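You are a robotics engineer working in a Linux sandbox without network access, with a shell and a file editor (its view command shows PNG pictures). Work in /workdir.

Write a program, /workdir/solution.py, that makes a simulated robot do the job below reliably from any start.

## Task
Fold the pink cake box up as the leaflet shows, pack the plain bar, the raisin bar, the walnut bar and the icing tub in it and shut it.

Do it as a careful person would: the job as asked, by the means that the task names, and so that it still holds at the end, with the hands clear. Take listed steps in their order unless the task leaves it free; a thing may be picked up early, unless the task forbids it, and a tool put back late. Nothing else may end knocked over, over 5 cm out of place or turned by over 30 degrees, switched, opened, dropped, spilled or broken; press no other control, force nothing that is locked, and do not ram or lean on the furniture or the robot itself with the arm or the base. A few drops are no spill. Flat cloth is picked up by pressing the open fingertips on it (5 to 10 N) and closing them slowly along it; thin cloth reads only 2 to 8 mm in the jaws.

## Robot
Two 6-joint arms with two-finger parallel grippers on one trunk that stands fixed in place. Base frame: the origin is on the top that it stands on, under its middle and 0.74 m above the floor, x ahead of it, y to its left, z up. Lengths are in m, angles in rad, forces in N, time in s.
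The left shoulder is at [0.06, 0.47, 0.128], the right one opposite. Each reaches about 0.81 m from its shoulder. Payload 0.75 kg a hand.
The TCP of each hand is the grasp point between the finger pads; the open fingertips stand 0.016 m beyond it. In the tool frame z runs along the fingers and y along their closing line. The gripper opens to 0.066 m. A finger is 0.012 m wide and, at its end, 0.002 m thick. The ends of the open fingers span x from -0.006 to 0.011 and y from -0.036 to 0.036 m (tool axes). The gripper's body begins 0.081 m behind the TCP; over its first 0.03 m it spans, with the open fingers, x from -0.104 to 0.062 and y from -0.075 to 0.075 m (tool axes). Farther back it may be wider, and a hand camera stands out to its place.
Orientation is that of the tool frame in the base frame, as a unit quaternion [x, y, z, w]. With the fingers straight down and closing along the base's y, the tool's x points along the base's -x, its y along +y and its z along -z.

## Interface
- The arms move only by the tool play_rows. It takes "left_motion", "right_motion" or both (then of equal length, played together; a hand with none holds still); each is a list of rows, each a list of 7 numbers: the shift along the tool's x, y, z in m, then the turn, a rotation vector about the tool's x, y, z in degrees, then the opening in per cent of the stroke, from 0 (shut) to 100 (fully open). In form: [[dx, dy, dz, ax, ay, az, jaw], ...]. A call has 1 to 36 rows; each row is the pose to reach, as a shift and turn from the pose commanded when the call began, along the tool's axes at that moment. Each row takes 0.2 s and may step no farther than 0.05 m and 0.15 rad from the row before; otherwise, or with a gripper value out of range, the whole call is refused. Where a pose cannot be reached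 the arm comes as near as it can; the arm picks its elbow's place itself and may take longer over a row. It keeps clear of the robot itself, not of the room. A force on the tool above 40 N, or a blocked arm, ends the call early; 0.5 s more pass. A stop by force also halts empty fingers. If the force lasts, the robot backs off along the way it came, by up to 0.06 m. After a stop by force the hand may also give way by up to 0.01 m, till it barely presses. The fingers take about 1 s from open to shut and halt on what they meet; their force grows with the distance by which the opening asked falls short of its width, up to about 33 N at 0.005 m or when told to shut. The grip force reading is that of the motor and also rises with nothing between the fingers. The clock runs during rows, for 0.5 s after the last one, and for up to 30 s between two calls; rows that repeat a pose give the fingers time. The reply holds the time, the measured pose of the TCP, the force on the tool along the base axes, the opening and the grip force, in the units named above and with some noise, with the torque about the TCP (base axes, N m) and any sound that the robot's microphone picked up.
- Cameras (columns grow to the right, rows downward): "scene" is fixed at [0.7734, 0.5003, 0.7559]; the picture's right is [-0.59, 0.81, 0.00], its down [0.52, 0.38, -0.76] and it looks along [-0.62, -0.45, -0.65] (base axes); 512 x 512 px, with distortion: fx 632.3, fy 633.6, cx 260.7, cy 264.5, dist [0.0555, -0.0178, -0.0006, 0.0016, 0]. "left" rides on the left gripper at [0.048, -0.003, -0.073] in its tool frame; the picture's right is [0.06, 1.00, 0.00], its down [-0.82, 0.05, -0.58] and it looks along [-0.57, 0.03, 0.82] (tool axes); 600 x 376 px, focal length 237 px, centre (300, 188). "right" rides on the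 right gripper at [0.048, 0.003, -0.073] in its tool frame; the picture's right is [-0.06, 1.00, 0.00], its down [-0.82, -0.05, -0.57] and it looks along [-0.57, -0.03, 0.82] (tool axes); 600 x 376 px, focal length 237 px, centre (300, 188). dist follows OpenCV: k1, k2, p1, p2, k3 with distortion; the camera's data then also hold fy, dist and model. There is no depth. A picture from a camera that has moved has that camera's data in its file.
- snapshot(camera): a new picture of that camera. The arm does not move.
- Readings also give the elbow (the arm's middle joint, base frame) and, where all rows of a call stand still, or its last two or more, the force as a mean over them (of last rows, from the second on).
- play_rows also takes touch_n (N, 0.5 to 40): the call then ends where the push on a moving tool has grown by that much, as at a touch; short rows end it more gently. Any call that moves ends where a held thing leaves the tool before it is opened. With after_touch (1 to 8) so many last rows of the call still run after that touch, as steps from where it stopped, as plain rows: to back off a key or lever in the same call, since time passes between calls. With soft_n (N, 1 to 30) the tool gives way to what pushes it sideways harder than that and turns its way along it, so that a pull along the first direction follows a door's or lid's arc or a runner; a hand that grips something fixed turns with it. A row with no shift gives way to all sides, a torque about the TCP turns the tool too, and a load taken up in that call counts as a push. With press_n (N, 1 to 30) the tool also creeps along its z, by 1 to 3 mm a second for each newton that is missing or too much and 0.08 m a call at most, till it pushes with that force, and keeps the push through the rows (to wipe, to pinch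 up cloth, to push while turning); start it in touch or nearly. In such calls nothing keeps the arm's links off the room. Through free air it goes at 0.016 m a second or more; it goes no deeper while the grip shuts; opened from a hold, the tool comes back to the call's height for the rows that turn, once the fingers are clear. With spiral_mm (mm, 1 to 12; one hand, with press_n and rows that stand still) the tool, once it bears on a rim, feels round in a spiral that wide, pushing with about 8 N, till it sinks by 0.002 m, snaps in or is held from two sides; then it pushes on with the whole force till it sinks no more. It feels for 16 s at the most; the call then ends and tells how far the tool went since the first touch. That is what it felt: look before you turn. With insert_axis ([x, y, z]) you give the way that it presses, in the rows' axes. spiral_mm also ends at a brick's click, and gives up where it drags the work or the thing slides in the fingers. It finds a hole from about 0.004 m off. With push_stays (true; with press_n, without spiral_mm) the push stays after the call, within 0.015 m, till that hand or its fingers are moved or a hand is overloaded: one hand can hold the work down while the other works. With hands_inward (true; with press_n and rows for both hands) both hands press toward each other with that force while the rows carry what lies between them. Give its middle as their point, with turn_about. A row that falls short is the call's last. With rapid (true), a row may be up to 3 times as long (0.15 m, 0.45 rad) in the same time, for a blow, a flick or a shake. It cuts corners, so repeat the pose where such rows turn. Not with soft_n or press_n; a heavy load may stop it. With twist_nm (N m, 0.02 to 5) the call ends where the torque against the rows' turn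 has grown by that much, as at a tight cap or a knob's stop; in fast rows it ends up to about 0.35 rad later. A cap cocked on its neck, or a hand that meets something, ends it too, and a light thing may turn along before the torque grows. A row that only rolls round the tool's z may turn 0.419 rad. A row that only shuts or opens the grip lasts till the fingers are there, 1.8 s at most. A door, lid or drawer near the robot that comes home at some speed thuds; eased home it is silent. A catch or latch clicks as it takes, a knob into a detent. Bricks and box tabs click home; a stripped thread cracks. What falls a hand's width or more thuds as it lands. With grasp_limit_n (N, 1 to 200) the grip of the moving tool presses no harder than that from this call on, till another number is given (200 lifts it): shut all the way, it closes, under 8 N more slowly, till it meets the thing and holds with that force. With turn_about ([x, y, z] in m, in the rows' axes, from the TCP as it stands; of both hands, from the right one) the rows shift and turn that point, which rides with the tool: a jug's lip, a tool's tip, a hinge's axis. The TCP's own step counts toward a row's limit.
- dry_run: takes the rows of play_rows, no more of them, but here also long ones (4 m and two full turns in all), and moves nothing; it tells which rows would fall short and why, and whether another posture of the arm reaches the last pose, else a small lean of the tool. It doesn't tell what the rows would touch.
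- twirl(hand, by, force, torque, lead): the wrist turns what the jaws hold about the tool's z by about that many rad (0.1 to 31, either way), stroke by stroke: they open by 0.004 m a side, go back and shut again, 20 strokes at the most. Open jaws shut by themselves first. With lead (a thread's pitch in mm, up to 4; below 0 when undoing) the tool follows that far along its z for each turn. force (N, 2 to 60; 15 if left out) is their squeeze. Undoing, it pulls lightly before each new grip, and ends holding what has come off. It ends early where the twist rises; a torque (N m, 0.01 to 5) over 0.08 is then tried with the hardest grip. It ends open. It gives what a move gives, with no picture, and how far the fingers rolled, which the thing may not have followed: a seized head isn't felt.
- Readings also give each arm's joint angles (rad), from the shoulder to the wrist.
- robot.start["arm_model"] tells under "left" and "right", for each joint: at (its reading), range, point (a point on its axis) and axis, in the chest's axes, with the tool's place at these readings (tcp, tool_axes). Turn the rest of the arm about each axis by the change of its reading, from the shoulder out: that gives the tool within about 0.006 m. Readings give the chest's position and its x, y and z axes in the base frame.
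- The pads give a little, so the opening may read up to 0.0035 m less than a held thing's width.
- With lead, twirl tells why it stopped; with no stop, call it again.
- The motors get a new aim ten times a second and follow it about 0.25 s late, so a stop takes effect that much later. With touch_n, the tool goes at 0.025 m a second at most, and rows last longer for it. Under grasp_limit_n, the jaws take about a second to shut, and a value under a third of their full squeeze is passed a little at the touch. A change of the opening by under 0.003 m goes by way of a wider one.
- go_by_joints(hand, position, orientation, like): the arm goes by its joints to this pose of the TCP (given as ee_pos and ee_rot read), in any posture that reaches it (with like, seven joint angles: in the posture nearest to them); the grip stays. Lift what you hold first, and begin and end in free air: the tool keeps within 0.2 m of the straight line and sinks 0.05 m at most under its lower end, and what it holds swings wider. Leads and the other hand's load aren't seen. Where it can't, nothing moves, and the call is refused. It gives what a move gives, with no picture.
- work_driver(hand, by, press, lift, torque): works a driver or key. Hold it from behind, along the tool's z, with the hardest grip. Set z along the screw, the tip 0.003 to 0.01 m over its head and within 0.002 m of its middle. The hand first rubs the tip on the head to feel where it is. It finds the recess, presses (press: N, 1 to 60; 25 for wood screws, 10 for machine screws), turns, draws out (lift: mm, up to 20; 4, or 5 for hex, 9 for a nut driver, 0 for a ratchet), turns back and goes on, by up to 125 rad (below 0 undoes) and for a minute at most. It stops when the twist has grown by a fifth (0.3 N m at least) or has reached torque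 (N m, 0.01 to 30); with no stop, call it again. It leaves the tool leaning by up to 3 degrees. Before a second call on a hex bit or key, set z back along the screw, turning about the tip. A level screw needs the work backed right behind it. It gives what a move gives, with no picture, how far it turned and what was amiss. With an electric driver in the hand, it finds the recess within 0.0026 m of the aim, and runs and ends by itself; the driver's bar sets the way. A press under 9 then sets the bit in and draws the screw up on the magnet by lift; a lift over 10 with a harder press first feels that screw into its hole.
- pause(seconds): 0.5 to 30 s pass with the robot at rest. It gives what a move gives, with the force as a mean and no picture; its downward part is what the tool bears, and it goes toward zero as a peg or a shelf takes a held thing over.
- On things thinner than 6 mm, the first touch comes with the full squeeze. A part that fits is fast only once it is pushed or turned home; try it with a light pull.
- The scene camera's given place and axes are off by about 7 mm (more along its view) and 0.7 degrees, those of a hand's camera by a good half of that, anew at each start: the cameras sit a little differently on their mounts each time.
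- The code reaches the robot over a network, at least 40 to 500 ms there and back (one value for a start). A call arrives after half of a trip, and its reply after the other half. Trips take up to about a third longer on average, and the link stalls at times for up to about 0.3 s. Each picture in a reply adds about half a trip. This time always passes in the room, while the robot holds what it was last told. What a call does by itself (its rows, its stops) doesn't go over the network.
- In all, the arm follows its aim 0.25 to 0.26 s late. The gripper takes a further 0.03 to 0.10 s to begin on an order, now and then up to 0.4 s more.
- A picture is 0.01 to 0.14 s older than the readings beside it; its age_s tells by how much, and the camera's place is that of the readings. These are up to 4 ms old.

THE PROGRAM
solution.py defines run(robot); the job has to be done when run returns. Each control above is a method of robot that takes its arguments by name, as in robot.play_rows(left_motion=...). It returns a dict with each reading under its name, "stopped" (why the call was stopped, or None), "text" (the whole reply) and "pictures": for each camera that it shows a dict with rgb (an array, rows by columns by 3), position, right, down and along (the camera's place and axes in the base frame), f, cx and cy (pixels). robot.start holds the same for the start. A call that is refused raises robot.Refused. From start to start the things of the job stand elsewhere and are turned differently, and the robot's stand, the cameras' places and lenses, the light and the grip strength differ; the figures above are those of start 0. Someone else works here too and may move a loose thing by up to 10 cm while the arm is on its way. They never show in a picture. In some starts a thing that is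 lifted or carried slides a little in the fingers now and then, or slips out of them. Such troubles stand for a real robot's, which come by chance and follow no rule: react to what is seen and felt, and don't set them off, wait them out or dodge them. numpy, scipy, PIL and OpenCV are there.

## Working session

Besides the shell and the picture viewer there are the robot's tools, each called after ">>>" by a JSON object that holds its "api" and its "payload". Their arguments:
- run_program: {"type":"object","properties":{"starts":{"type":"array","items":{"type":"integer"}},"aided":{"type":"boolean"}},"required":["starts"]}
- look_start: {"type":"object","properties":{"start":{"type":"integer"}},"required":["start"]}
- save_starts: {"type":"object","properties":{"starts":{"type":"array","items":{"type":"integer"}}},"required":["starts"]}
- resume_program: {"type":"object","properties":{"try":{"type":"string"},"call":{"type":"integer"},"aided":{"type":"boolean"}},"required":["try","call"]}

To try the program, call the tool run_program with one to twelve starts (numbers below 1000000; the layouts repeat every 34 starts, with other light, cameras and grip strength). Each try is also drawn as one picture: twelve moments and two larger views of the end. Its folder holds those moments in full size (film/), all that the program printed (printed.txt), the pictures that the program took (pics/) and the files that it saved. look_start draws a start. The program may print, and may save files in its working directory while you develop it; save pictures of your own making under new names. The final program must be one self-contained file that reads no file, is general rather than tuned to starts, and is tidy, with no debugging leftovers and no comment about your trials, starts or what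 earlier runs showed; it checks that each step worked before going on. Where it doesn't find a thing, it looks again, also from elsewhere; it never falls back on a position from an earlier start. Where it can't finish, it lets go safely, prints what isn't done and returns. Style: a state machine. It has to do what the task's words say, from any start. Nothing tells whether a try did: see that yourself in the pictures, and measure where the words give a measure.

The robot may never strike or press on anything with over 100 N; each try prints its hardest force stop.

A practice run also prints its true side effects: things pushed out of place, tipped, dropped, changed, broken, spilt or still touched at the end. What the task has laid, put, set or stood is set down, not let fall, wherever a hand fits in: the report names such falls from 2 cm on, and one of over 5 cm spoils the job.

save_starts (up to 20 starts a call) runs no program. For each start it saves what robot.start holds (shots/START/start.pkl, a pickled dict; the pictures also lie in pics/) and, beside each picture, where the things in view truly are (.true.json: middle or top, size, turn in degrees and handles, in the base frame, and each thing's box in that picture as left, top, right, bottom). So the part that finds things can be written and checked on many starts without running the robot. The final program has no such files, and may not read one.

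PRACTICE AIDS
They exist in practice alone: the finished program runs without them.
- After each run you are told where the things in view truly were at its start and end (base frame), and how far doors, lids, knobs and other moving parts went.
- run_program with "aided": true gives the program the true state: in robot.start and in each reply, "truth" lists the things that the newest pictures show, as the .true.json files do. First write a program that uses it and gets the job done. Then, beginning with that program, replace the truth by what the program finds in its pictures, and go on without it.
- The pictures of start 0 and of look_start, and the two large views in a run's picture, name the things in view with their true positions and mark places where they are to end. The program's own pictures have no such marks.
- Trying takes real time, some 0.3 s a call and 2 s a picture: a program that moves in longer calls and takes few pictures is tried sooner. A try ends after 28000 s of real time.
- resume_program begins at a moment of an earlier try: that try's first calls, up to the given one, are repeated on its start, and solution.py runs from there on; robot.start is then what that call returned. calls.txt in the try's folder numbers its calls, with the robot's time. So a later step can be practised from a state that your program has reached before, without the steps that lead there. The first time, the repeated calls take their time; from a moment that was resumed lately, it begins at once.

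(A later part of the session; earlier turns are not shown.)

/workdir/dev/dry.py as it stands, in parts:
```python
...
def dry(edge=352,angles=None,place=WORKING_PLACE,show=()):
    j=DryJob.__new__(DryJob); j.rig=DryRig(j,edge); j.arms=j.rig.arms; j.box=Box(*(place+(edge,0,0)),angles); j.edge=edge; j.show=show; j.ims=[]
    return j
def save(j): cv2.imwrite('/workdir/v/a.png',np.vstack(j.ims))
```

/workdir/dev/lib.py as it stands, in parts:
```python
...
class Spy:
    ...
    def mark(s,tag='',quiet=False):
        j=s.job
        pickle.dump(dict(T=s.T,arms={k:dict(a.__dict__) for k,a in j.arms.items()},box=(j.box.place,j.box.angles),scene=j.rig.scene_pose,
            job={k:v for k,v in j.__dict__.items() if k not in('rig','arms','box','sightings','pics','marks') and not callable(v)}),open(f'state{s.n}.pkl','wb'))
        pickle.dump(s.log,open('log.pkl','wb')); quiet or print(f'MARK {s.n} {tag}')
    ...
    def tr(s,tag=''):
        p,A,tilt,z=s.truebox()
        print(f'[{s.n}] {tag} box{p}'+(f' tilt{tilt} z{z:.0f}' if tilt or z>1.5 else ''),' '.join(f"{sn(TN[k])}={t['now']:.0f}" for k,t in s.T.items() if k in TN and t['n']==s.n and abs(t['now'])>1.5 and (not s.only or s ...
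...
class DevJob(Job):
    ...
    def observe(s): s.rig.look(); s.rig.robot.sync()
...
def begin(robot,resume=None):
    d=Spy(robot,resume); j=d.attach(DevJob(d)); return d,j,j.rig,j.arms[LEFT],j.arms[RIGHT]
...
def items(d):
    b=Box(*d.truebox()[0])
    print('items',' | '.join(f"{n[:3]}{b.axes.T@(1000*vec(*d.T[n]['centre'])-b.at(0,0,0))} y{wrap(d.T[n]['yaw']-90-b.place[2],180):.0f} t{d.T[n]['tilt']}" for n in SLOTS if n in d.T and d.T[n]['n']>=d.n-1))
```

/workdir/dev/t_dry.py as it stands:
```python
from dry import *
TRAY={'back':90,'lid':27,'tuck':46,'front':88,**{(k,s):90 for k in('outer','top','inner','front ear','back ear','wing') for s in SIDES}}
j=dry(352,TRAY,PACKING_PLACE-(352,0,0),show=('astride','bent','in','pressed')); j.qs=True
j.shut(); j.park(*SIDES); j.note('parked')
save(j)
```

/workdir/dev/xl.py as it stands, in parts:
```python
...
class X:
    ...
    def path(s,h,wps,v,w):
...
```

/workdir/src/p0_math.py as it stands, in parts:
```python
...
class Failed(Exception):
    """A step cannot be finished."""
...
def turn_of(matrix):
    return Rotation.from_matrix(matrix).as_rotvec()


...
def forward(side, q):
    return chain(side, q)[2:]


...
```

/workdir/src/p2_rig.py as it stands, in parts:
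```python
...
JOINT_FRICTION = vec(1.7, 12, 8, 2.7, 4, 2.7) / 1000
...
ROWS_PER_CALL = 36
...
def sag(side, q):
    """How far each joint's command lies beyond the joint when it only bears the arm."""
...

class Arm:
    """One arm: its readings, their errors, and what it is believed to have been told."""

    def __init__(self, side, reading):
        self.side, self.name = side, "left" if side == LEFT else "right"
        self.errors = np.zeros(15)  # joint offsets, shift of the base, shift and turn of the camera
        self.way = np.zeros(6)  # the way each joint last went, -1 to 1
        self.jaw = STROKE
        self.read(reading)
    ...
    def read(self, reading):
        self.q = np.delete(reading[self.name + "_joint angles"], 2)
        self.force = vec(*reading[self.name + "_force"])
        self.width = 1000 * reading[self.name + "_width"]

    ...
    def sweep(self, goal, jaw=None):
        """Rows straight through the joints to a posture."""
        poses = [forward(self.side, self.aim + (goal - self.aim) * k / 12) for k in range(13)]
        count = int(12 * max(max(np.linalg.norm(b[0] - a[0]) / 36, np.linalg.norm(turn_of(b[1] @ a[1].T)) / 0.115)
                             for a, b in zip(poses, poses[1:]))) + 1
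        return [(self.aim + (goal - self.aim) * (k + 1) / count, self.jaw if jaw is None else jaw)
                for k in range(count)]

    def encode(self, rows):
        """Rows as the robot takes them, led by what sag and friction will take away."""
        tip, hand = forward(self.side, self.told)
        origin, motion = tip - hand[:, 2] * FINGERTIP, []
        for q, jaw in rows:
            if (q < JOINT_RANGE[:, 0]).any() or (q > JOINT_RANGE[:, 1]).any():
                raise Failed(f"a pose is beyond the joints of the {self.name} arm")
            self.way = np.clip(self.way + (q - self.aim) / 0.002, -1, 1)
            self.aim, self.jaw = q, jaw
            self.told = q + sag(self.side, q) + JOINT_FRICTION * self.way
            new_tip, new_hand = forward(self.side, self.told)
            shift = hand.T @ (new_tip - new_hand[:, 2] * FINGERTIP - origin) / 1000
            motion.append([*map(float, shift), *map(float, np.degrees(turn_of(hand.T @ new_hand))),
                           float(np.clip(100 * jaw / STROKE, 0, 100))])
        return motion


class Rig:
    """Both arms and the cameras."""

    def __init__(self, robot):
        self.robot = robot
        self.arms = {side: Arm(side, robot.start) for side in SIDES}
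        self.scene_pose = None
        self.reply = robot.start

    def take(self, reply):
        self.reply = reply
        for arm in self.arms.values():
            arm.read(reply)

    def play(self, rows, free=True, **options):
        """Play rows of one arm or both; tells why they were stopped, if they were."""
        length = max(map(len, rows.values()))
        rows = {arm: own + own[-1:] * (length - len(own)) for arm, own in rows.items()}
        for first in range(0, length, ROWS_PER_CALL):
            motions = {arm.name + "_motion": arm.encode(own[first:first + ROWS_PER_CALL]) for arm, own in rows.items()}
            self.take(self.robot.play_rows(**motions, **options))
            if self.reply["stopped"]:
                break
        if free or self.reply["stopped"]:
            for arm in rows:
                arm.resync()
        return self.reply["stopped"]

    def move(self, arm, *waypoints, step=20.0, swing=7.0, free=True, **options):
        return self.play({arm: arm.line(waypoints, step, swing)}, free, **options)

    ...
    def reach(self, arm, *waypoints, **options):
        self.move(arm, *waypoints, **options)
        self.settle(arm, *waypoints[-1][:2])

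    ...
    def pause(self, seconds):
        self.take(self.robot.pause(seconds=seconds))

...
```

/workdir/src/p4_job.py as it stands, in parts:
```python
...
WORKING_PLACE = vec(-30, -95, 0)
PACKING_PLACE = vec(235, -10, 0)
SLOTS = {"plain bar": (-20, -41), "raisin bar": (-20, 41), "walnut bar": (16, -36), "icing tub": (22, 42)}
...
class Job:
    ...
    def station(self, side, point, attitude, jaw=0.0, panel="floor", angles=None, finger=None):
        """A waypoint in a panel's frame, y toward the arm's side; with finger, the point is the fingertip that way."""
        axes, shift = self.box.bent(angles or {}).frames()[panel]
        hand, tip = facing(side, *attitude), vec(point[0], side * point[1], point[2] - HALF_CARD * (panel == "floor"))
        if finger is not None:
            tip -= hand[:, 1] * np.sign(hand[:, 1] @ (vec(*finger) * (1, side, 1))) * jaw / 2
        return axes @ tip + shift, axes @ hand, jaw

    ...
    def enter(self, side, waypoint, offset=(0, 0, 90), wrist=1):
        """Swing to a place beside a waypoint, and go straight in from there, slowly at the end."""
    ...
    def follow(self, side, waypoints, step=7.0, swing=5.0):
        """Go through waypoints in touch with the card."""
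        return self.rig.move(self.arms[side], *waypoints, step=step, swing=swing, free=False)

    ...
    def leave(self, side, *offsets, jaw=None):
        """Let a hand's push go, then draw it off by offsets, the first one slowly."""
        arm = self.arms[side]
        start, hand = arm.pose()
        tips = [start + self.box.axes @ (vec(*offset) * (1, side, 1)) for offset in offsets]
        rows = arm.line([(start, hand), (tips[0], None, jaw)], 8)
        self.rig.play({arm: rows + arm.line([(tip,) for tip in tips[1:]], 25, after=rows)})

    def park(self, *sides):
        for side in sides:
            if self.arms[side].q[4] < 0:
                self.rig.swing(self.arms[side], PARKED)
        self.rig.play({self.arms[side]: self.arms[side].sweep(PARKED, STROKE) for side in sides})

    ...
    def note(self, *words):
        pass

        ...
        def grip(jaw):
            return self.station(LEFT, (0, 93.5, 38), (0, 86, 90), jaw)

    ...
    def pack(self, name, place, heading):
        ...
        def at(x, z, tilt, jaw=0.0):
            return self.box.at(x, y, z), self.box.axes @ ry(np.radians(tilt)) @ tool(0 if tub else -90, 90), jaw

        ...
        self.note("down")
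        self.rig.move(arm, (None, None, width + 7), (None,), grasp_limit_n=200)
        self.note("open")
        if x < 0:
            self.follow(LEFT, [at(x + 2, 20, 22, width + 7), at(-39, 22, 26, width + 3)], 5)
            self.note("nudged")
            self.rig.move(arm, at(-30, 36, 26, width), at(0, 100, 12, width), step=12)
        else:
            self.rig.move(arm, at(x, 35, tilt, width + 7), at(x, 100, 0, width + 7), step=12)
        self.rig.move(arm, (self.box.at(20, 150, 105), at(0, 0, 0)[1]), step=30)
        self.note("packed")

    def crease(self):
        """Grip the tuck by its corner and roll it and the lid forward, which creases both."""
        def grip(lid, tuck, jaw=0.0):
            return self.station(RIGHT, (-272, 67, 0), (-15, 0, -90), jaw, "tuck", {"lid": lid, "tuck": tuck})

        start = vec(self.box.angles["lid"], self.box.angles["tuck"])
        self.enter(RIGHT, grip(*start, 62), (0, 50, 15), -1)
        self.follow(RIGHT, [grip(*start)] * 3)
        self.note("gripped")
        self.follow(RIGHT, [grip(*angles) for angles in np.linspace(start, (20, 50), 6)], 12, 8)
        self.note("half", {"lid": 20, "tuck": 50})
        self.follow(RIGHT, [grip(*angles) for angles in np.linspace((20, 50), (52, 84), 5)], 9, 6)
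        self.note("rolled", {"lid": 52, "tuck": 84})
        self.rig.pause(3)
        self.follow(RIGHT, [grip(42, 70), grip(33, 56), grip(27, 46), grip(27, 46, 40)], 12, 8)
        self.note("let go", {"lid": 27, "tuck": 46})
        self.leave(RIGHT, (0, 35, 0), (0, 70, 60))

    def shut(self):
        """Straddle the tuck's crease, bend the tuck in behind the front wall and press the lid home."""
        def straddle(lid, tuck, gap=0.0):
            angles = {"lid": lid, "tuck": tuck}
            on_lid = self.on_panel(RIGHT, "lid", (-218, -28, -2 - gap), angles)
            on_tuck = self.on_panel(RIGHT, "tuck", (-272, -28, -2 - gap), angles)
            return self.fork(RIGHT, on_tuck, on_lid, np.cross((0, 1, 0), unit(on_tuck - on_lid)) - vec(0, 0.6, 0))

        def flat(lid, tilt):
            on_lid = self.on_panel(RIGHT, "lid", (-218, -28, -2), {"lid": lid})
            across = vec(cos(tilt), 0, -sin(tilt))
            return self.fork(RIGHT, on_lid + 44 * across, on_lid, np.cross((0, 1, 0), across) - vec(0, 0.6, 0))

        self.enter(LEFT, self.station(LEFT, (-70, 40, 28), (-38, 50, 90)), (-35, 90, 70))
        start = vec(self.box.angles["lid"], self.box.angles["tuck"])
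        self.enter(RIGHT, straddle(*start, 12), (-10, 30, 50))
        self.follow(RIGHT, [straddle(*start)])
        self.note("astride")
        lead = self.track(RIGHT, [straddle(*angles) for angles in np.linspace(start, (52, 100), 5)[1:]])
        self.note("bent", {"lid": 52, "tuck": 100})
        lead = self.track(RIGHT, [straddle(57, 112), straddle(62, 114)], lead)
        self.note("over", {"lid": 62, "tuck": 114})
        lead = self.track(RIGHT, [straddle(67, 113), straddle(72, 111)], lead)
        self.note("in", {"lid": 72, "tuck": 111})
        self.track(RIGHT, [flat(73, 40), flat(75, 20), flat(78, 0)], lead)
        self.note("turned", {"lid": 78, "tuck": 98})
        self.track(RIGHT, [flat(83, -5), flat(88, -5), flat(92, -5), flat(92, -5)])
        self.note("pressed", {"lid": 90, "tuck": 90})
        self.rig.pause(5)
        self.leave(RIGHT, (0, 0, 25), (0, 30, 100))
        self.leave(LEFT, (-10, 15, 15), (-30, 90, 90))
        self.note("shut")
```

>>> {"api": "resume_program", "payload": {"try": "037_start12", "call": 394, "aided": true}}

```text
start 12: the program crashed; ended at 733 s after 24 calls; force stops 0; side effects: plain bar is still touched; picture: runs/038_start12/film.png
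truly, at the start (base frame, m): pink cake box middle [0.168, -0.125, 0.001], turned 85.0 degrees; plain bar middle [0.207, 0.283, 0.02], turned 98.0 degrees; pink cake box inside top [0.164, -0.125, 0.002], turned 85.0 degrees; raisin bar middle [0.134, 0.288, 0.02], turned 90.0 degrees; walnut bar middle [0.064, 0.27, 0.02], turned 99.0 degrees; icing tub middle [-0.006, 0.268, 0.021], turned 95.0 degrees; pink cake box left front ear middle [0.245, -0.253, 0.001], turned to -0.0 degrees (shut 90.0, open 0.0); pink cake box left inner wall middle [0.151, -0.31, 0.001], turned to 0.0 degrees (shut 90.0, open 0.0); pink cake box left wall top middle [0.154, -0.28, 0.001], turned to 0.0 degrees (shut 90.0, open 0.0); small cutting board middle [0.102, 0.278, 0.005], turned 95.0 degrees; pink cake box left outer wall middle [0.157, -0.249, 0.001], turned to 0.0 degrees (shut 90.0, open 0.0); pink cake box front wall middle [0.257, -0.133, 0.001], turned to 0.0 degrees (shut 90.0, open 0.0); pink cake box left back ear middle [0.07, -0.237, 0.001], turned to 0.0 degrees (shut 90.0, open 0.0)
truly, at the end (base frame, m): pink cake box middle [0.234, -0.023, 0.001], turned 88.0 degrees; plain bar middle [0.196, -0.063, 0.012], turned 89.0 degrees; raisin bar middle [0.134, 0.288, 0.02], turned 90.0 degrees; walnut bar middle [0.064, 0.27, 0.02], turned 99.0 degrees; icing tub middle [-0.006, 0.268, 0.021], turned 95.0 degrees; pink cake box back wall middle [0.174, -0.021, 0.03], turned to 91.2 degrees (shut 90.0, open 0.0); pink cake box left inner wall middle [0.231, -0.114, 0.03], turned to 94.6 degrees (shut 90.0, open 0.0); pink cake box left outer wall middle [0.231, -0.119, 0.03], turned to 89.5 degrees (shut 90.0, open 0.0); pink cake box left wall top middle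 [0.231, -0.117, 0.058], turned to 84.7 degrees (shut 90.0, open 0.0); pink cake box front wall middle [0.296, -0.025, 0.029], turned to 88.6 degrees (shut 90.0, open 0.0); pink cake box lid middle [0.145, -0.02, 0.11], turned to -30.9 degrees (shut 90.0, open 0.0); pink cake box left lid wing middle [0.16, -0.107, 0.122], turned to 93.3 degrees (shut 90.0, open 0.0); pink cake box right inner wall middle [0.238, 0.068, 0.03], turned to 92.6 degrees (shut 90.0, open 0.0); pink cake box right wall top middle [0.238, 0.071, 0.058], turned to 86.7 degrees (shut 90.0, open 0.0); pink cake box right outer wall middle [0.238, 0.073, 0.03], turned to 89.5 degrees (shut 90.0, open 0.0); pink cake box right lid wing middle [0.165, 0.065, 0.122], turned to 95.0 degrees (shut 90.0, open 0.0)
truly, parts that move: pink cake box left front ear turns from 90 (shut) to 0 (open) degrees: -0 at the start, -0 to -0 on the way, -0 at the end; pink cake box left inner wall turns from 90 (shut) to 0 (open) degrees: 0 at the start, 0 to 94.6 on the way, 94.6 at the end; pink cake box left wall top turns from 90 (shut) to 0 (open) degrees: 0 at the start, 0 to 84.7 on the way, 84.7 at the end; pink cake box left outer wall turns from 90 (shut) to 0 (open) degrees: 0 at the start, 0 to 89.5 on the way, 89.5 at the end; pink cake box front wall turns from 90 (shut) to 0 (open) degrees: 0 at the start, 0 to 88.7 on the way, 88.6 at the end; pink cake box left back ear turns from 90 (shut) to 0 (open) degrees: 0 at the start, 0 to 0 on the way, 0 at the end; pink cake box left lid wing turns from 90 (shut) to 0 (open) degrees: 11.6 at the start, -0.2 to 162 on the way, 93.3 at the end; pink cake box right lid wing turns from 90 (shut) to 0 (open) degrees: -6.4 at the start, -6.5 to 160.9 on the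 way, 95 at the end
[395]  box[236. -23.  -1.] top-=85 out-=90 out+=90 top+=87 wing-=93 wing+=95
[403] gripped box[236. -23.  -1.] lid=-31 wing-=93 wing+=95
[403]     l tip[-34.2 305.5  17.4] F[-0.6  1.2  2.4] w39
[406] over box[236. -23.  -1.] lid=-31 wing-=93 wing+=95
[406]     l tip[ 16.4 -40.1  82.7] F[-2.6  6.5 -1.7] w39
[414] down box[236. -23.  -1.] lid=-31 wing-=93 wing+=95
[414]     l tip[-19.9 -41.4  14.4] F[-0.3 -1.   1.1] w39
[416] open box[236. -23.  -2.] lid=-31 wing-=93 wing+=95
[416]     l tip[-20.3 -41.5  12.5] F[ 1.6 -1.6  1.1] w47
[418] nudged box[234. -23.  -2.] lid=-31 wing-=93 wing+=95
[418]     l tip[-39.2 -40.8  20.9] F[ 4.2 -8.7  0.2] w43
Traceback (most recent call last):
  File "solution.py", line 9, in run
    j.pack(name,place,h); j.aim_camera(L,j.box.at(0,0,20),tool(-90,80),230); rig.look(L); items(d); d.sync()
    ~~~~~~^^^^^^^^^^^^^^
  File "/workdir/src/p4_job.py", line 369, in pack
    self.rig.move(arm, at(-30, 36, 26, width), at(0, 100, 12, width), step=12)
    ~~~~~~~~~~~~~^^^^^^^^^^^^^^^^^^^^^^^^^^^^^^^^^^^^^^^^^^^^^^^^^^^^^^^^^^^^^
  File "/workdir/src/p2_rig.py", line 154, in move
    return self.play({arm: arm.line(waypoints, step, swing)}, free, **options)
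                           ~~~~~~~~^^^^^^^^^^^^^^^^^^^^^^^^
  File "/workdir/src/p2_rig.py", line 92, in line
    q = self.joints(tip + shift * k, turn(twist * k) @ hand, q)
  File "/workdir/src/p2_rig.py", line 72, in joints
    return inverse(self.side, tip - self.errors[6:9], hand, near) - self.errors[:6]
           ~~~~~~~^^^^^^^^^^^^^^^^^^^^^^^^^^^^^^^^^^^^^^^^^^^^^^^
  File "/workdir/src/p0_math.py", line 102, in inverse
    raise Failed("a pose is out of reach")
lib.Failed: a pose is out of reach
```

```bash
cd /workdir; python - <<'E'
p='/workdir/src/p4_job.py'
s=open(p).read()
s=s.replace("(-70, 40, 28), (-38, 50, 90))","(-70, 45, 28), (-38, 52, -90))").replace("vec(235, -10, 0)","vec(235, -2, 0)")
s=s.replace("self.rig.move(arm, at(-30, 36, 26, width), at(0, 100, 12, width), step=12)","self.rig.move(arm, at(-28, 36, 22, width), at(0, 90, 4, width), step=12)")
s=s.replace("at(x, 100, 0, width + 7)","at(x, 90, 0, width + 7)")
s=s.replace("(-218, -28, ","(-218, -32, ").replace("(-272, -28, -2 - gap)","(-272, -32, -2 - gap)")
open(p,'w').write(s)
E
cd dev; python t_dry.py
```

```text
astride r[-37, 38, 3] l[-61, 23, -3] l.d405/pole=-7@2 l.f+/back=1@2 l.f+/lid=1@2 l.f-/back=3@2 l.f-/lid=9@2 r.f+/lid=10@4 r.f-/tuck=11@4
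bent r[43, 68, -44] l[-61, 23, -3] r.cam/tuck=1@8 r.rail/tuck=6@9
over r[56, 82, -42] l[-61, 23, -3] 
in r[61, 86, -42] l[-61, 23, -3] 
turned r[23, 43, -44] l[-61, 23, -3] 
pressed r[19, 36, -44] l[-61, 23, -3] 
shut r[16, 50, -40] l[-40, 37, -23] r.f+/lid=0@21 l.f+/back=1@22 l.f+/lid=2@22 l.f-/back=3@22 l.f-/lid=9@22 l.d405/pole=-7@22
parked  
```

>>> {"api": "resume_program", "payload": {"try": "037_start12", "call": 394, "aided": true}}

```text
start 12: the program crashed; ended at 872 s after 129 calls; force stops 0; side effects: cake box flap is still touched; picture: runs/039_start12/film.png
truly, at the start (base frame, m): pink cake box middle [0.168, -0.125, 0.001], turned 85.0 degrees; plain bar middle [0.207, 0.283, 0.02], turned 98.0 degrees; pink cake box inside top [0.164, -0.125, 0.002], turned 85.0 degrees; raisin bar middle [0.134, 0.288, 0.02], turned 90.0 degrees; walnut bar middle [0.064, 0.27, 0.02], turned 99.0 degrees; icing tub middle [-0.006, 0.268, 0.021], turned 95.0 degrees; pink cake box left front ear middle [0.245, -0.253, 0.001], turned to -0.0 degrees (shut 90.0, open 0.0); pink cake box left inner wall middle [0.151, -0.31, 0.001], turned to 0.0 degrees (shut 90.0, open 0.0); pink cake box left wall top middle [0.154, -0.28, 0.001], turned to 0.0 degrees (shut 90.0, open 0.0); small cutting board middle [0.102, 0.278, 0.005], turned 95.0 degrees; pink cake box left outer wall middle [0.157, -0.249, 0.001], turned to 0.0 degrees (shut 90.0, open 0.0); pink cake box front wall middle [0.257, -0.133, 0.001], turned to 0.0 degrees (shut 90.0, open 0.0); pink cake box left back ear middle [0.07, -0.237, 0.001], turned to 0.0 degrees (shut 90.0, open 0.0)
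truly, at the end (base frame, m): pink cake box middle [0.19, -0.019, 0.023], turned 91.0 degrees; plain bar middle [0.161, -0.06, 0.046], turned 92.0 degrees; pink cake box inside top [0.187, -0.019, 0.025], turned 91.0 degrees; raisin bar middle [0.159, 0.024, 0.046], turned 90.0 degrees; walnut bar middle [0.209, -0.054, 0.028], turned 90.0 degrees; icing tub middle [0.215, 0.023, 0.025], turned -173.0 degrees; pink cake box left lid wing middle [0.222, -0.104, 0.095], turned to 93.3 degrees (shut 90.0, open 0.0); pink cake box tuck flap middle [0.287, -0.017, 0.113], turned to 63.2 degrees (shut 90.0, open 0.0); pink cake box left wall top middle [0.212, -0.112, 0.076], turned to 84.7 degrees (shut 90.0, open 0.0); pink cake box left front ear middle [0.234, -0.111, 0.036], turned to 89.5 degrees (shut 90.0, open 0.0); pink cake box left inner wall middle [0.202, -0.109, 0.05], turned to 94.6 degrees (shut 90.0, open 0.0); pink cake box left outer wall middle [0.202, -0.114, 0.05], turned to 89.5 degrees (shut 90.0, open 0.0); pink cake box lid middle [0.212, -0.018, 0.115], turned to 50.9 degrees (shut 90.0, open 0.0); pink cake box front wall middle [0.258, -0.017, 0.027], turned to 88.6 degrees (shut 90.0, open 0.0); pink cake box left back ear middle [0.17, -0.113, 0.059], turned to 89.6 degrees (shut 90.0, open 0.0); pink cake box back wall middle [0.144, -0.019, 0.071], turned to 91.3 degrees (shut 90.0, open 0.0)
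truly, parts that move: pink cake box left front ear turns from 90 (shut) to 0 (open) degrees: -0 at the start, -0 to 89.5 on the way, 89.5 at the end; pink cake box left inner wall turns from 90 (shut) to 0 (open) degrees: 0 at the start, 0 to 94.6 on the way, 94.6 at the end; pink cake box left wall top turns from 90 (shut) to 0 (open) degrees: 0 at the start, 0 to 84.7 on the way, 84.7 at the end; pink cake box left outer wall turns from 90 (shut) to 0 (open) degrees: 0 at the start, 0 to 89.5 on the way, 89.5 at the end; pink cake box front wall turns from 90 (shut) to 0 (open) degrees: 0 at the start, 0 to 88.6 on the way, 88.6 at the end; pink cake box left back ear turns from 90 (shut) to 0 (open) degrees: 0 at the start, 0 to 89.6 on the way, 89.6 at the end; pink cake box left lid wing turns from 90 (shut) to 0 (open) degrees: 93.3 at the start, 93.3 to 93.3 on the way, 93.3 at the end; pink cake box right lid wing turns from 90 (shut) to 0 (open) degrees: 95 at the start, 95 to 95 on the way, 95 at the end
3 wing+=95
[492]     l tip[-243.5  287.7   15.5] F[-0.8 -0.2  2.5] w44
[495] over box[233. -22.  -1.] lid=-31 wing-=93 wing+=95
[495]     l tip[14.8 43.  83.8] F[-2.9  3.2 -1.1] w44
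[499] down box[233. -22.  -1.] lid=-31 wing-=93 wing+=95
[499]     l tip[20.9 43.6  7.7] F[-1.1  2.5  0. ] w44
[501] open box[233. -20.   0.] lid=-31 wing-=93 wing+=95
[504] packed box[233. -20.   0.] lid=-31 wing+=95
[504]     l tip[ 17.3 148.5 105.9] F[ 1.9 -4.2  0.7] w54
items pla[-37. -41.  12.] y1 t0 | rai[-37.  43.  12.] y-2 t0 | wal[ 15. -36.  12.] y-1 t0 | ici[23. 40. 13.] y-85 t0
[509]  box[233. -20.   0.] wing-=93 wing+=95
MARK 509 packed
[517] gripped box[233. -20.   0.] lid=-31 wing-=93 wing+=95
[519] half box[188. -19.   0.] tilt11 z12 lid=28 wing-=93 wing+=95 tuck=30
[521] rolled box[190. -19.   1.] tilt21 z23 lid=51 wing-=93 tuck=63
[521]     r tip[ 60.3 -64.3 105.9] F[-0.9 -1.4  2.4] w1
Traceback (most recent call last):
  File "solution.py", line 12, in run
    j.crease(); j.park(*SIDES); j.observe(); d.tr(); d.mark('creased')
    ~~~~~~~~^^
  File "/workdir/src/p4_job.py", line 389, in crease
    self.follow(RIGHT, [grip(42, 70), grip(33, 56), grip(27, 46), grip(27, 46, 40)], 12, 8)
    ~~~~~~~~~~~^^^^^^^^^^^^^^^^^^^^^^^^^^^^^^^^^^^^^^^^^^^^^^^^^^^^^^^^^^^^^^^^^^^^^^^^^^^^
  File "/workdir/src/p4_job.py", line 68, in follow
    return self.rig.move(self.arms[side], *waypoints, step=step, swing=swing, free=False)
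           ~~~~~~~~~~~~~^^^^^^^^^^^^^^^^^^^^^^^^^^^^^^^^^^^^^^^^^^^^^^^^^^^^^^^^^^^^^^^^^
  File "/workdir/src/p2_rig.py", line 154, in move
    return self.play({arm: arm.line(waypoints, step, swing)}, free, **options)
           ~~~~~~~~~^^^^^^^^^^^^^^^^^^^^^^^^^^^^^^^^^^^^^^^^^^^^^^^^^^^^^^^^^^
  File "/workdir/src/p2_rig.py", line 145, in play
    self.take(self.robot.play_rows(**motions, **options))
              ~~~~~~~~~~~~~~~~~~~~^^^^^^^^^^^^^^^^^^^^^^
  File "/workdir/dev/lib.py", line 26, in call
    s.n+=1; r=getattr(s.r,name)(**kw); s.keep(r)
              ~~~~~~~~~~~~~~~~~^^^^^^
Refused: row 1 steps farther than a row can; nothing moved
```

```bash
cd /workdir
python - <<'E'
p='/workdir/src/p2_rig.py'
s=open(p).read()
a=s.index('    def encode(self, rows):'); b=s.index('class Rig:')
s=s[:a]+'''    def command(self, rows):
        """The commands for rows, led by what sag and friction will take away and cut to the length of a step."""
        commands = []
        for q, jaw in rows:
            if (q < JOINT_RANGE[:, 0]).any() or (q > JOINT_RANGE[:, 1]).any():
                raise Failed(f"a pose is beyond the joints of the {self.name} arm")
            self.way = np.clip(self.way + (q - self.aim) / 0.002, -1, 1)
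            told = q + sag(self.side, q) + JOINT_FRICTION * self.way
            count = int(stride(self.side, self.told, told)) + 1
            commands += [(self.told + (told - self.told) * (k + 1) / count, jaw) for k in range(count)]
            self.aim, self.jaw, self.told = q, jaw, told
        return commands

    def encode(self, start, commands):
        """Commands as the robot takes them: shifts and turns from the command at the start."""
        tip, hand = forward(self.side, start)
        motion = []
        for told, jaw in commands:
            new_tip, new_hand = forward(self.side, told)
            shift = hand.T @ (new_tip - tip - (new_hand[:, 2] - hand[:, 2]) * FINGERTIP) / 1000
            motion.append([*map(float, shift), *map(float, np.degrees(turn_of(hand.T @ new_hand))),
                           float(np.clip(100 * jaw / STROKE, 0, 100))])
        return motion


'''+s[b:]
s=s.replace('''class Arm:''','''def stride(side, start, end):
    """The way between two postures, in rows of the greatest length."""
    (tip, hand), (new_tip, new_hand) = forward(side, start), forward(side, end)
    return max(np.linalg.norm(new_tip - tip) / 44, np.linalg.norm(turn_of(new_hand @ hand.T)) / 0.14)


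class Arm:''')
a=s.index('        poses = [forward(self.side, self.aim + (goal'); b=s.index('        return [(self.aim + (goal - self.aim) * (k + 1)')
s=s[:a]+'''        postures = np.linspace(self.aim, goal, 13)
        count = int(15 * max(stride(self.side, a, b) for a, b in zip(postures, postures[1:]))) + 1
'''+s[b:]
a=s.index('        length = max(map(len, rows.values()))'); b=s.index('            if self.reply["stopped"]:')
s=s[:a]+'''        commands = {arm: [(arm.told, arm.jaw)] + arm.command(own) for arm, own in rows.items()}
        length = max(map(len, commands.values()))
        commands = {arm: own + own[-1:] * (length - len(own)) for arm, own in commands.items()}
        for last in range(0, length - 1, ROWS_PER_CALL):
            motions = {arm.name + "_motion": arm.encode(own[last][0], own[last + 1:last + 1 + ROWS_PER_CALL])
                       for arm, own in commands.items()}
            self.take(self.robot.play_rows(**motions, **options))
'''+s[b:]
open(p,'w').write(s)
p='/workdir/src/p4_job.py'
s=open(p).read()
s=s.replace('''        self.follow(RIGHT, [grip(*angles) for angles in np.linspace(start, (20, 50), 6)], 12, 8)
        self.note("half", {"lid": 20, "tuck": 50})
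        self.follow(RIGHT, [grip(*angles) for angles in np.linspace((20, 50), (52, 84), 5)], 9, 6)
''','''        self.follow(RIGHT, [grip(*angles) for angles in np.linspace(start, (14, 12), 5)], 12, 6)
        self.note("half", {"lid": 14, "tuck": 12})
        self.back_up()
        self.note("backed")
        self.follow(RIGHT, [grip(*angles) for angles in np.linspace((14, 12), (52, 84), 7)], 9, 6)
''')
s=s.replace('''grip(27, 46, 40)], 12, 8)''','''grip(27, 46, 40)], 12, 6)''')
s=s.replace('''        self.leave(RIGHT, (0, 35, 0), (0, 70, 60))
''','''        self.leave(RIGHT, (0, 35, 0), (0, 70, 60))
        self.back_off()
''')
s=s.replace('''        self.enter(LEFT, self.station(LEFT, (-70, 45, 28), (-38, 52, -90)), (-35, 90, 70))
''','''        self.back_up()
''')
s=s.replace('''        self.leave(LEFT, (-10, 15, 15), (-30, 90, 90))
''','''        self.back_off()
''')
s=s.replace('''    def crease(self):''','''    def back_up(self):
        """Stand the left fingertips behind the back wall."""
        def behind(gap):
            return self.station(LEFT, (-66 - gap, 38, 28), (-52, 56, -165))

        self.enter(LEFT, behind(20), (-10, 110, 60))
        self.rig.reach(self.arms[LEFT], behind(0), step=5)

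    def back_off(self):
        self.leave(LEFT, (-18, 10, 8), (-30, 120, 70))

    def crease(self):''')
open(p,'w').write(s)
E
cat > dev/t_dry.py <<'E'
from dry import *
TRAY={'back':90,'lid':-31,'tuck':0,'front':88,**{(k,s):90 for k in('outer','top','inner','front ear','back ear','wing') for s in SIDES}}
j=dry(352,TRAY,PACKING_PLACE-(352,0,0),show=('backed','rolled','astride')); j.qs=True
j.crease(); j.park(*SIDES); j.note('parked')
j.shut(); j.park(*SIDES); j.note('parked')
save(j)
E
cd dev; python t_dry.py
```

```text
gripped r[13, -28, -42] r.sing=0@1
half  
backed l[-48, 35, -79] l.f+/back=1@7 l.f-/back=0@7 l.f-/lid=0@7 l.f+/lid=4@7 l.cam/lid=10@7
rolled r[-63, -91, 156] l[-48, 35, -79] r.d405/table=9@8
let go r[-76, -71, 115] l[-48, 35, -79] 
parked  r.sing=1@12 l.f+/back=1@11 l.f+/lid=4@11 l.f-/back=0@11 l.f-/lid=0@11
astride r[-37, 38, 3] l[-48, 35, -79] l.f+/back=1@16 l.f-/back=0@16 l.f-/lid=0@16 l.f+/lid=4@16 r.f+/lid=10@18 r.f-/tuck=11@18
bent r[43, 68, -44] l[-48, 35, -79] r.cam/tuck=1@22 r.rail/tuck=6@23
over r[56, 82, -42] l[-48, 35, -79] 
in r[61, 86, -42] l[-48, 35, -79] 
turned r[23, 43, -44] l[-48, 35, -79] 
pressed r[19, 36, -44] l[-48, 35, -79] 
shut r[16, 50, -40] l[-40, 46, -83] r.f+/lid=0@35 l.f+/back=1@36 l.f+/lid=5@36 l.f-/back=0@36 l.f-/lid=1@36
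parked  
```

```bash
cd /workdir; sed -i 's/(-66 - gap, 38, 28), (-52, 56, -165)/(-66 - gap, 38, 26), (-52, 48, -165)/' src/p4_job.py
cat > solution.py <<'E'
import sys; sys.path.insert(0,'/workdir/dev')
from lib import *
def run(robot):
    d,j,rig,L,R=begin(robot,('039_start12',509)); j.observe(); d.tr()
    j.pics=j.marks=True; d.only=('lid','wing','tuck','front')
    j.crease(); j.park(*SIDES); j.observe(); d.tr(); d.mark('creased')
    j.shut(); j.park(*SIDES); j.observe(); d.tr(); rig.pause(20); j.observe(); d.tr(); d.mark('shut')
E
cd dev; python t_dry.py | head -4
```

```text
gripped r[13, -28, -42] r.sing=0@1
half  
backed l[-67, 35, -58] l.rail/pole=-2@6 l.f+/back=1@7 l.f-/back=1@7 l.f-/lid=3@7 l.f+/lid=8@7
rolled r[-63, -91, 156] l[-67, 35, -58] r.d405/table=9@8
```

>>> {"api": "resume_program", "payload": {"try": "039_start12", "call": 509, "aided": true}}

```text
start 12: the program ran to its end; ended at 990 s after 69 calls; force stops 0; side effects: walnut bar was dropped, not set down; walnut bar was let fall 6 cm into its place; picture: runs/040_start12/film.png
truly, at the start (base frame, m): pink cake box middle [0.168, -0.125, 0.001], turned 85.0 degrees; plain bar middle [0.207, 0.283, 0.02], turned 98.0 degrees; pink cake box inside top [0.164, -0.125, 0.002], turned 85.0 degrees; raisin bar middle [0.134, 0.288, 0.02], turned 90.0 degrees; walnut bar middle [0.064, 0.27, 0.02], turned 99.0 degrees; icing tub middle [-0.006, 0.268, 0.021], turned 95.0 degrees; pink cake box left front ear middle [0.245, -0.253, 0.001], turned to -0.0 degrees (shut 90.0, open 0.0); pink cake box left inner wall middle [0.151, -0.31, 0.001], turned to 0.0 degrees (shut 90.0, open 0.0); pink cake box left wall top middle [0.154, -0.28, 0.001], turned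 to 0.0 degrees (shut 90.0, open 0.0); small cutting board middle [0.102, 0.278, 0.005], turned 95.0 degrees; pink cake box left outer wall middle [0.157, -0.249, 0.001], turned to 0.0 degrees (shut 90.0, open 0.0); pink cake box front wall middle [0.257, -0.133, 0.001], turned to 0.0 degrees (shut 90.0, open 0.0); pink cake box left back ear middle [0.07, -0.237, 0.001], turned to 0.0 degrees (shut 90.0, open 0.0)
truly, at the end (base frame, m): pink cake box middle [0.242, -0.016, 0.001], turned 87.0 degrees; walnut bar middle [0.26, -0.013, 0.012], turned -94.0 degrees; icing tub middle [-0.006, 0.268, 0.021], turned 95.0 degrees; small cutting board middle [0.102, 0.278, 0.005], turned 95.0 degrees; pink cake box left lid wing middle [0.241, -0.103, 0.074], turned to 93.2 degrees (shut 90.0, open 0.0); pink cake box left wall top middle [0.237, -0.11, 0.058], turned to 84.8 degrees (shut 90.0, open 0.0); pink cake box left outer wall middle [0.237, -0.112, 0.03], turned to 89.6 degrees (shut 90.0, open 0.0); pink cake box right wall top middle [0.248, 0.077, 0.058], turned to 86.9 degrees (shut 90.0, open 0.0); pink cake box right outer wall middle [0.248, 0.08, 0.03], turned to 89.5 degrees (shut 90.0, open 0.0); pink cake box tuck flap middle [0.308, -0.02, 0.12], turned to 39.5 degrees (shut 90.0, open 0.0)
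truly, parts that move: pink cake box left front ear turns from 90 (shut) to 0 (open) degrees: -0 at the start, -0 to -0 on the way, -0 at the end; pink cake box left inner wall turns from 90 (shut) to 0 (open) degrees: 0 at the start, 0 to 0 on the way, 0 at the end; pink cake box left wall top turns from 90 (shut) to 0 (open) degrees: 0 at the start, 0 to 84.8 on the way, 84.8 at the end; pink cake box left outer wall turns from 90 (shut) to 0 (open) degrees: 0 at the start, 0 to 89.6 on the way, 89.6 at the end; pink cake box front wall turns from 90 (shut) to 0 (open) degrees: 0 at the start, 0 to 91.4 on the way, 91.3 at the end; pink cake box left back ear turns from 90 (shut) to 0 (open) degrees: 0 at the start, 0 to 0 on the way, 0 at the end; pink cake box left lid wing turns from 90 (shut) to 0 (open) degrees: 93.3 at the start, 93.2 to 93.3 on the way, 93.2 at the end; pink cake box right lid wing turns from 90 (shut) to 0 (open) degrees: 95 at the start, 92.1 to 95 on the way, 92.1 at the end
[510]  box[232. -22.  -1.] top-=85 out-=90 wing-=93
[518] gripped box[232. -21.   0.] front=89 lid=-31 wing-=93 wing+=92 tuck=2
[520] half box[229. -23.  -1.] tilt0 z2 front=89 lid=16 wing+=92 tuck=10
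[526] backed box[235. -22.  -1.] front=89 wing+=92 tuck=12
[526]     l tip[-66.6  37.2  26.1] F[-1.7 -0.1 -0.8] w0
[528] rolled box[236. -22.  -2.] front=89 lid=53 wing-=93 tuck=83
[528]     r tip[ 61.9 -67.6 102. ] F[1.9 0.9 1.7] w1
[531] let go box[237. -22.  -1.] front=89 lid=21 wing-=93 tuck=46
[537]  box[238. -22.  -2.] wing-=93 tuck=46
MARK 537 creased
[550] astride box[241. -22.  -3.] front=89 lid=21 wing-=93 tuck=46
[550]     r tip[ -3.4  31.6 168.4] F[ 0.  -0.6  1.8] w52
[550]     l tip[-65.3  34.8  28.3] F[ 0.2  1.3 -1.3] w0
[555] bent box[237. -23.  -4.] front=89 lid=62 wing-=93 tuck=76
[555]     r tip[ 42.5  29.7 111.7] F[ 0.  -3.3  0.6] w40
[555]     l tip[-68.8  33.4  29.2] F[-2.8 -1.  -0.6] w0
[558] over box[234. -22.  -3.] front=91 lid=74 wing-=93 tuck=92
[558]     r tip[44.5 31.6 94.2] F[ 1.8 -3.1  1.8] w36
[558]     l tip[-74.2  31.9  29.1] F[-4.1 -0.  -0.6] w0
[561] in box[232. -21.  -3.] front=91 lid=82 wing-=93 tuck=86
[561]     r tip[50.5 31.8 73.8] F[ 2.6 -2.3  2.2] w36
[565] turned box[239. -20.  -3.] front=91 lid=78 wing-=93 tuck=50
[565]     r tip[54.9 34.  78.8] F[2.5 4.4 0.3] w44
[565]     l tip[-67.8  32.9  29.7] F[-0.5  0.8  0.7] w0
[570] pressed box[241. -17.  -3.] front=91 lid=88 wing-=93 tuck=38
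[570]     r tip[63.7 35.5 65.1] F[-2.2 -4.5 18. ] w44
[574] shut box[242. -16.  -3.] front=91 lid=56 wing-=93 tuck=40
[574]     r tip[ 64.    6.4 166.2] F[ 0.7  0.6 -2.6] w44
[574]     l tip[-94.8 155.  100.8] F[ 0.6 -2.4 -0.1] w0
[576]  box[242. -16.  -3.] wing-=93 tuck=40
[578]  box[242. -16.  -3.] wing-=93 tuck=40
MARK 578 shut
```

```bash
cd /workdir; grep -n "" runs/040_start12/calls.txt | sed -n '1,3p;455,500p' | cut -c1-170; sed -n 1,200p runs/039_start12/printed.txt | grep -v "^\[.*box" | head -60
```

```text
1:1 1.6 s play_rows
2:2 1.7 s snapshot
3:3 5.5 s play_rows
455:455 778.4 s play_rows
456:456 778.5 s snapshot
457:457 779.5 s play_rows
458:458 780.7 s play_rows
459:459 781.7 s play_rows
460:460 782.6 s play_rows
461:461 783.6 s play_rows
462:462 785.2 s play_rows
463:463 786.1 s play_rows
464:464 787.1 s play_rows
465:465 788.1 s play_rows
466:466 790.3 s play_rows
467:467 790.3 s snapshot
468:468 791.6 s play_rows
469:469 796.3 s play_rows
470:470 796.3 s snapshot
471:471 797.3 s play_rows
472:472 798.3 s play_rows
473:473 799.7 s play_rows
474:474 800.6 s play_rows
475:475 802.4 s play_rows
476:476 802.5 s snapshot
477:477 804.9 s play_rows
478:478 805.0 s snapshot
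479:479 807.1 s play_rows
480:480 809.0 s play_rows
481:481 809.1 s snapshot
482:482 810.4 s play_rows
483:483 810.5 s snapshot
484:484 811.9 s play_rows
485:485 814.9 s play_rows
486:486 815.0 s snapshot
487:487 815.8 s play_rows
488:488 816.6 s play_rows
489:489 817.5 s play_rows
490:490 818.3 s play_rows
491:491 821.9 s play_rows
492:492 821.9 s snapshot
493:493 823.4 s play_rows
494:494 828.6 s play_rows
495:495 828.6 s snapshot
496:496 829.5 s play_rows
497:497 830.9 s play_rows
498:498 832.6 s play_rows
499:499 832.7 s snapshot
500:500 835.8 s play_rows
[406]     l tip[-33.  304.   17.8] F[-1.5  2.   1.4] w39
[409]     l tip[ 16.1 -41.9  83.3] F[-1.2  5.9 -1.7] w40
[416]     l tip[-20.8 -41.2  15.2] F[-0.4 -1.1  8.1] w40
[420]     l tip[-37.3 -39.1  14.3] F[ 5.1 -8.4 -1. ] w44
[423]     l tip[ 20.9 148.9 104.7] F[ 1.9 -4.1 -0.3] w41
items pla[-37.6 -40.3  12. ] y2 t0 | rai[-111.8  307.3   20. ] y2 t0 | wal[-181.1  286.9   20. ] y11 t0 | ici[-251.   282.4   21. ] y7 t0
[433]     l tip[-112.1  307.3   17.2] F[ 0.7 -1.2  3.7] w39
[436]     l tip[14.3 42.  81.9] F[-1.5  4.2 -0.4] w39
[444]     l tip[-19.9  42.1  14.5] F[ 0.9 -0.1  0.4] w39
[446]     l tip[-19.7  42.8  10.8] F[ 0.6 -1.3  1.1] w47
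[448]     l tip[-39.3  41.1  25.8] F[ 1.5 -2.9 -1.5] w43
[451]     l tip[ 20.5 149.5 105.8] F[ 1.9 -3.9 -0.9] w40
items pla[-37.3 -40.7  12. ] y2 t0 | rai[-37.8  43.3  12. ] y-1 t0 | wal[-174.1  289.    20. ] y10 t0 | ici[-244.   285.8   21. ] y6 t0
[467]     l tip[-174.4  285.8   23.4] F[0.2 0.  0.1] w39
[470]     l tip[ 16.3 -34.2  81.7] F[-2.2  5.5 -1.3] w39
[476]     l tip[ 15.1 -37.2  16.4] F[-0.8  1.4  7. ] w39
[481]     l tip[ 20.  148.6 104.4] F[ 2.3 -4.2 -0.2] w47
items pla[-37.3 -40.7  12. ] y2 t0 | rai[-37.8  43.3  12. ] y-1 t0 | wal[ 14.6 -34.8  12. ] y0 t0 | ici[-244.   285.8   21. ] y6 t0
[492]     l tip[-243.5  287.7   15.5] F[-0.8 -0.2  2.5] w44
[495]     l tip[14.8 43.  83.8] F[-2.9  3.2 -1.1] w44
[499]     l tip[20.9 43.6  7.7] F[-1.1  2.5  0. ] w44
[504]     l tip[ 17.3 148.5 105.9] F[ 1.9 -4.2  0.7] w54
items pla[-37. -41.  12.] y1 t0 | rai[-37.  43.  12.] y-2 t0 | wal[ 15. -36.  12.] y-1 t0 | ici[23. 40. 13.] y-85 t0
MARK 509 packed
[521]     r tip[ 60.3 -64.3 105.9] F[-0.9 -1.4  2.4] w1
Traceback (most recent call last):
  File "solution.py", line 12, in run
    j.crease(); j.park(*SIDES); j.observe(); d.tr(); d.mark('creased')
    ~~~~~~~~^^
  File "/workdir/src/p4_job.py", line 389, in crease
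    self.follow(RIGHT, [grip(42, 70), grip(33, 56), grip(27, 46), grip(27, 46, 40)], 12, 8)
    ~~~~~~~~~~~^^^^^^^^^^^^^^^^^^^^^^^^^^^^^^^^^^^^^^^^^^^^^^^^^^^^^^^^^^^^^^^^^^^^^^^^^^^^
  File "/workdir/src/p4_job.py", line 68, in follow
    return self.rig.move(self.arms[side], *waypoints, step=step, swing=swing, free=False)
           ~~~~~~~~~~~~~^^^^^^^^^^^^^^^^^^^^^^^^^^^^^^^^^^^^^^^^^^^^^^^^^^^^^^^^^^^^^^^^^
  File "/workdir/src/p2_rig.py", line 154, in move
    return self.play({arm: arm.line(waypoints, step, swing)}, free, **options)
           ~~~~~~~~~^^^^^^^^^^^^^^^^^^^^^^^^^^^^^^^^^^^^^^^^^^^^^^^^^^^^^^^^^^
  File "/workdir/src/p2_rig.py", line 145, in play
    self.take(self.robot.play_rows(**motions, **options))
              ~~~~~~~~~~~~~~~~~~~~^^^^^^^^^^^^^^^^^^^^^^
  File "/workdir/dev/lib.py", line 26, in call
    s.n+=1; r=getattr(s.r,name)(**kw); s.keep(r)
              ~~~~~~~~~~~~~~~~~^^^^^^
Refused: row 1 steps farther than a row can; nothing moved
```

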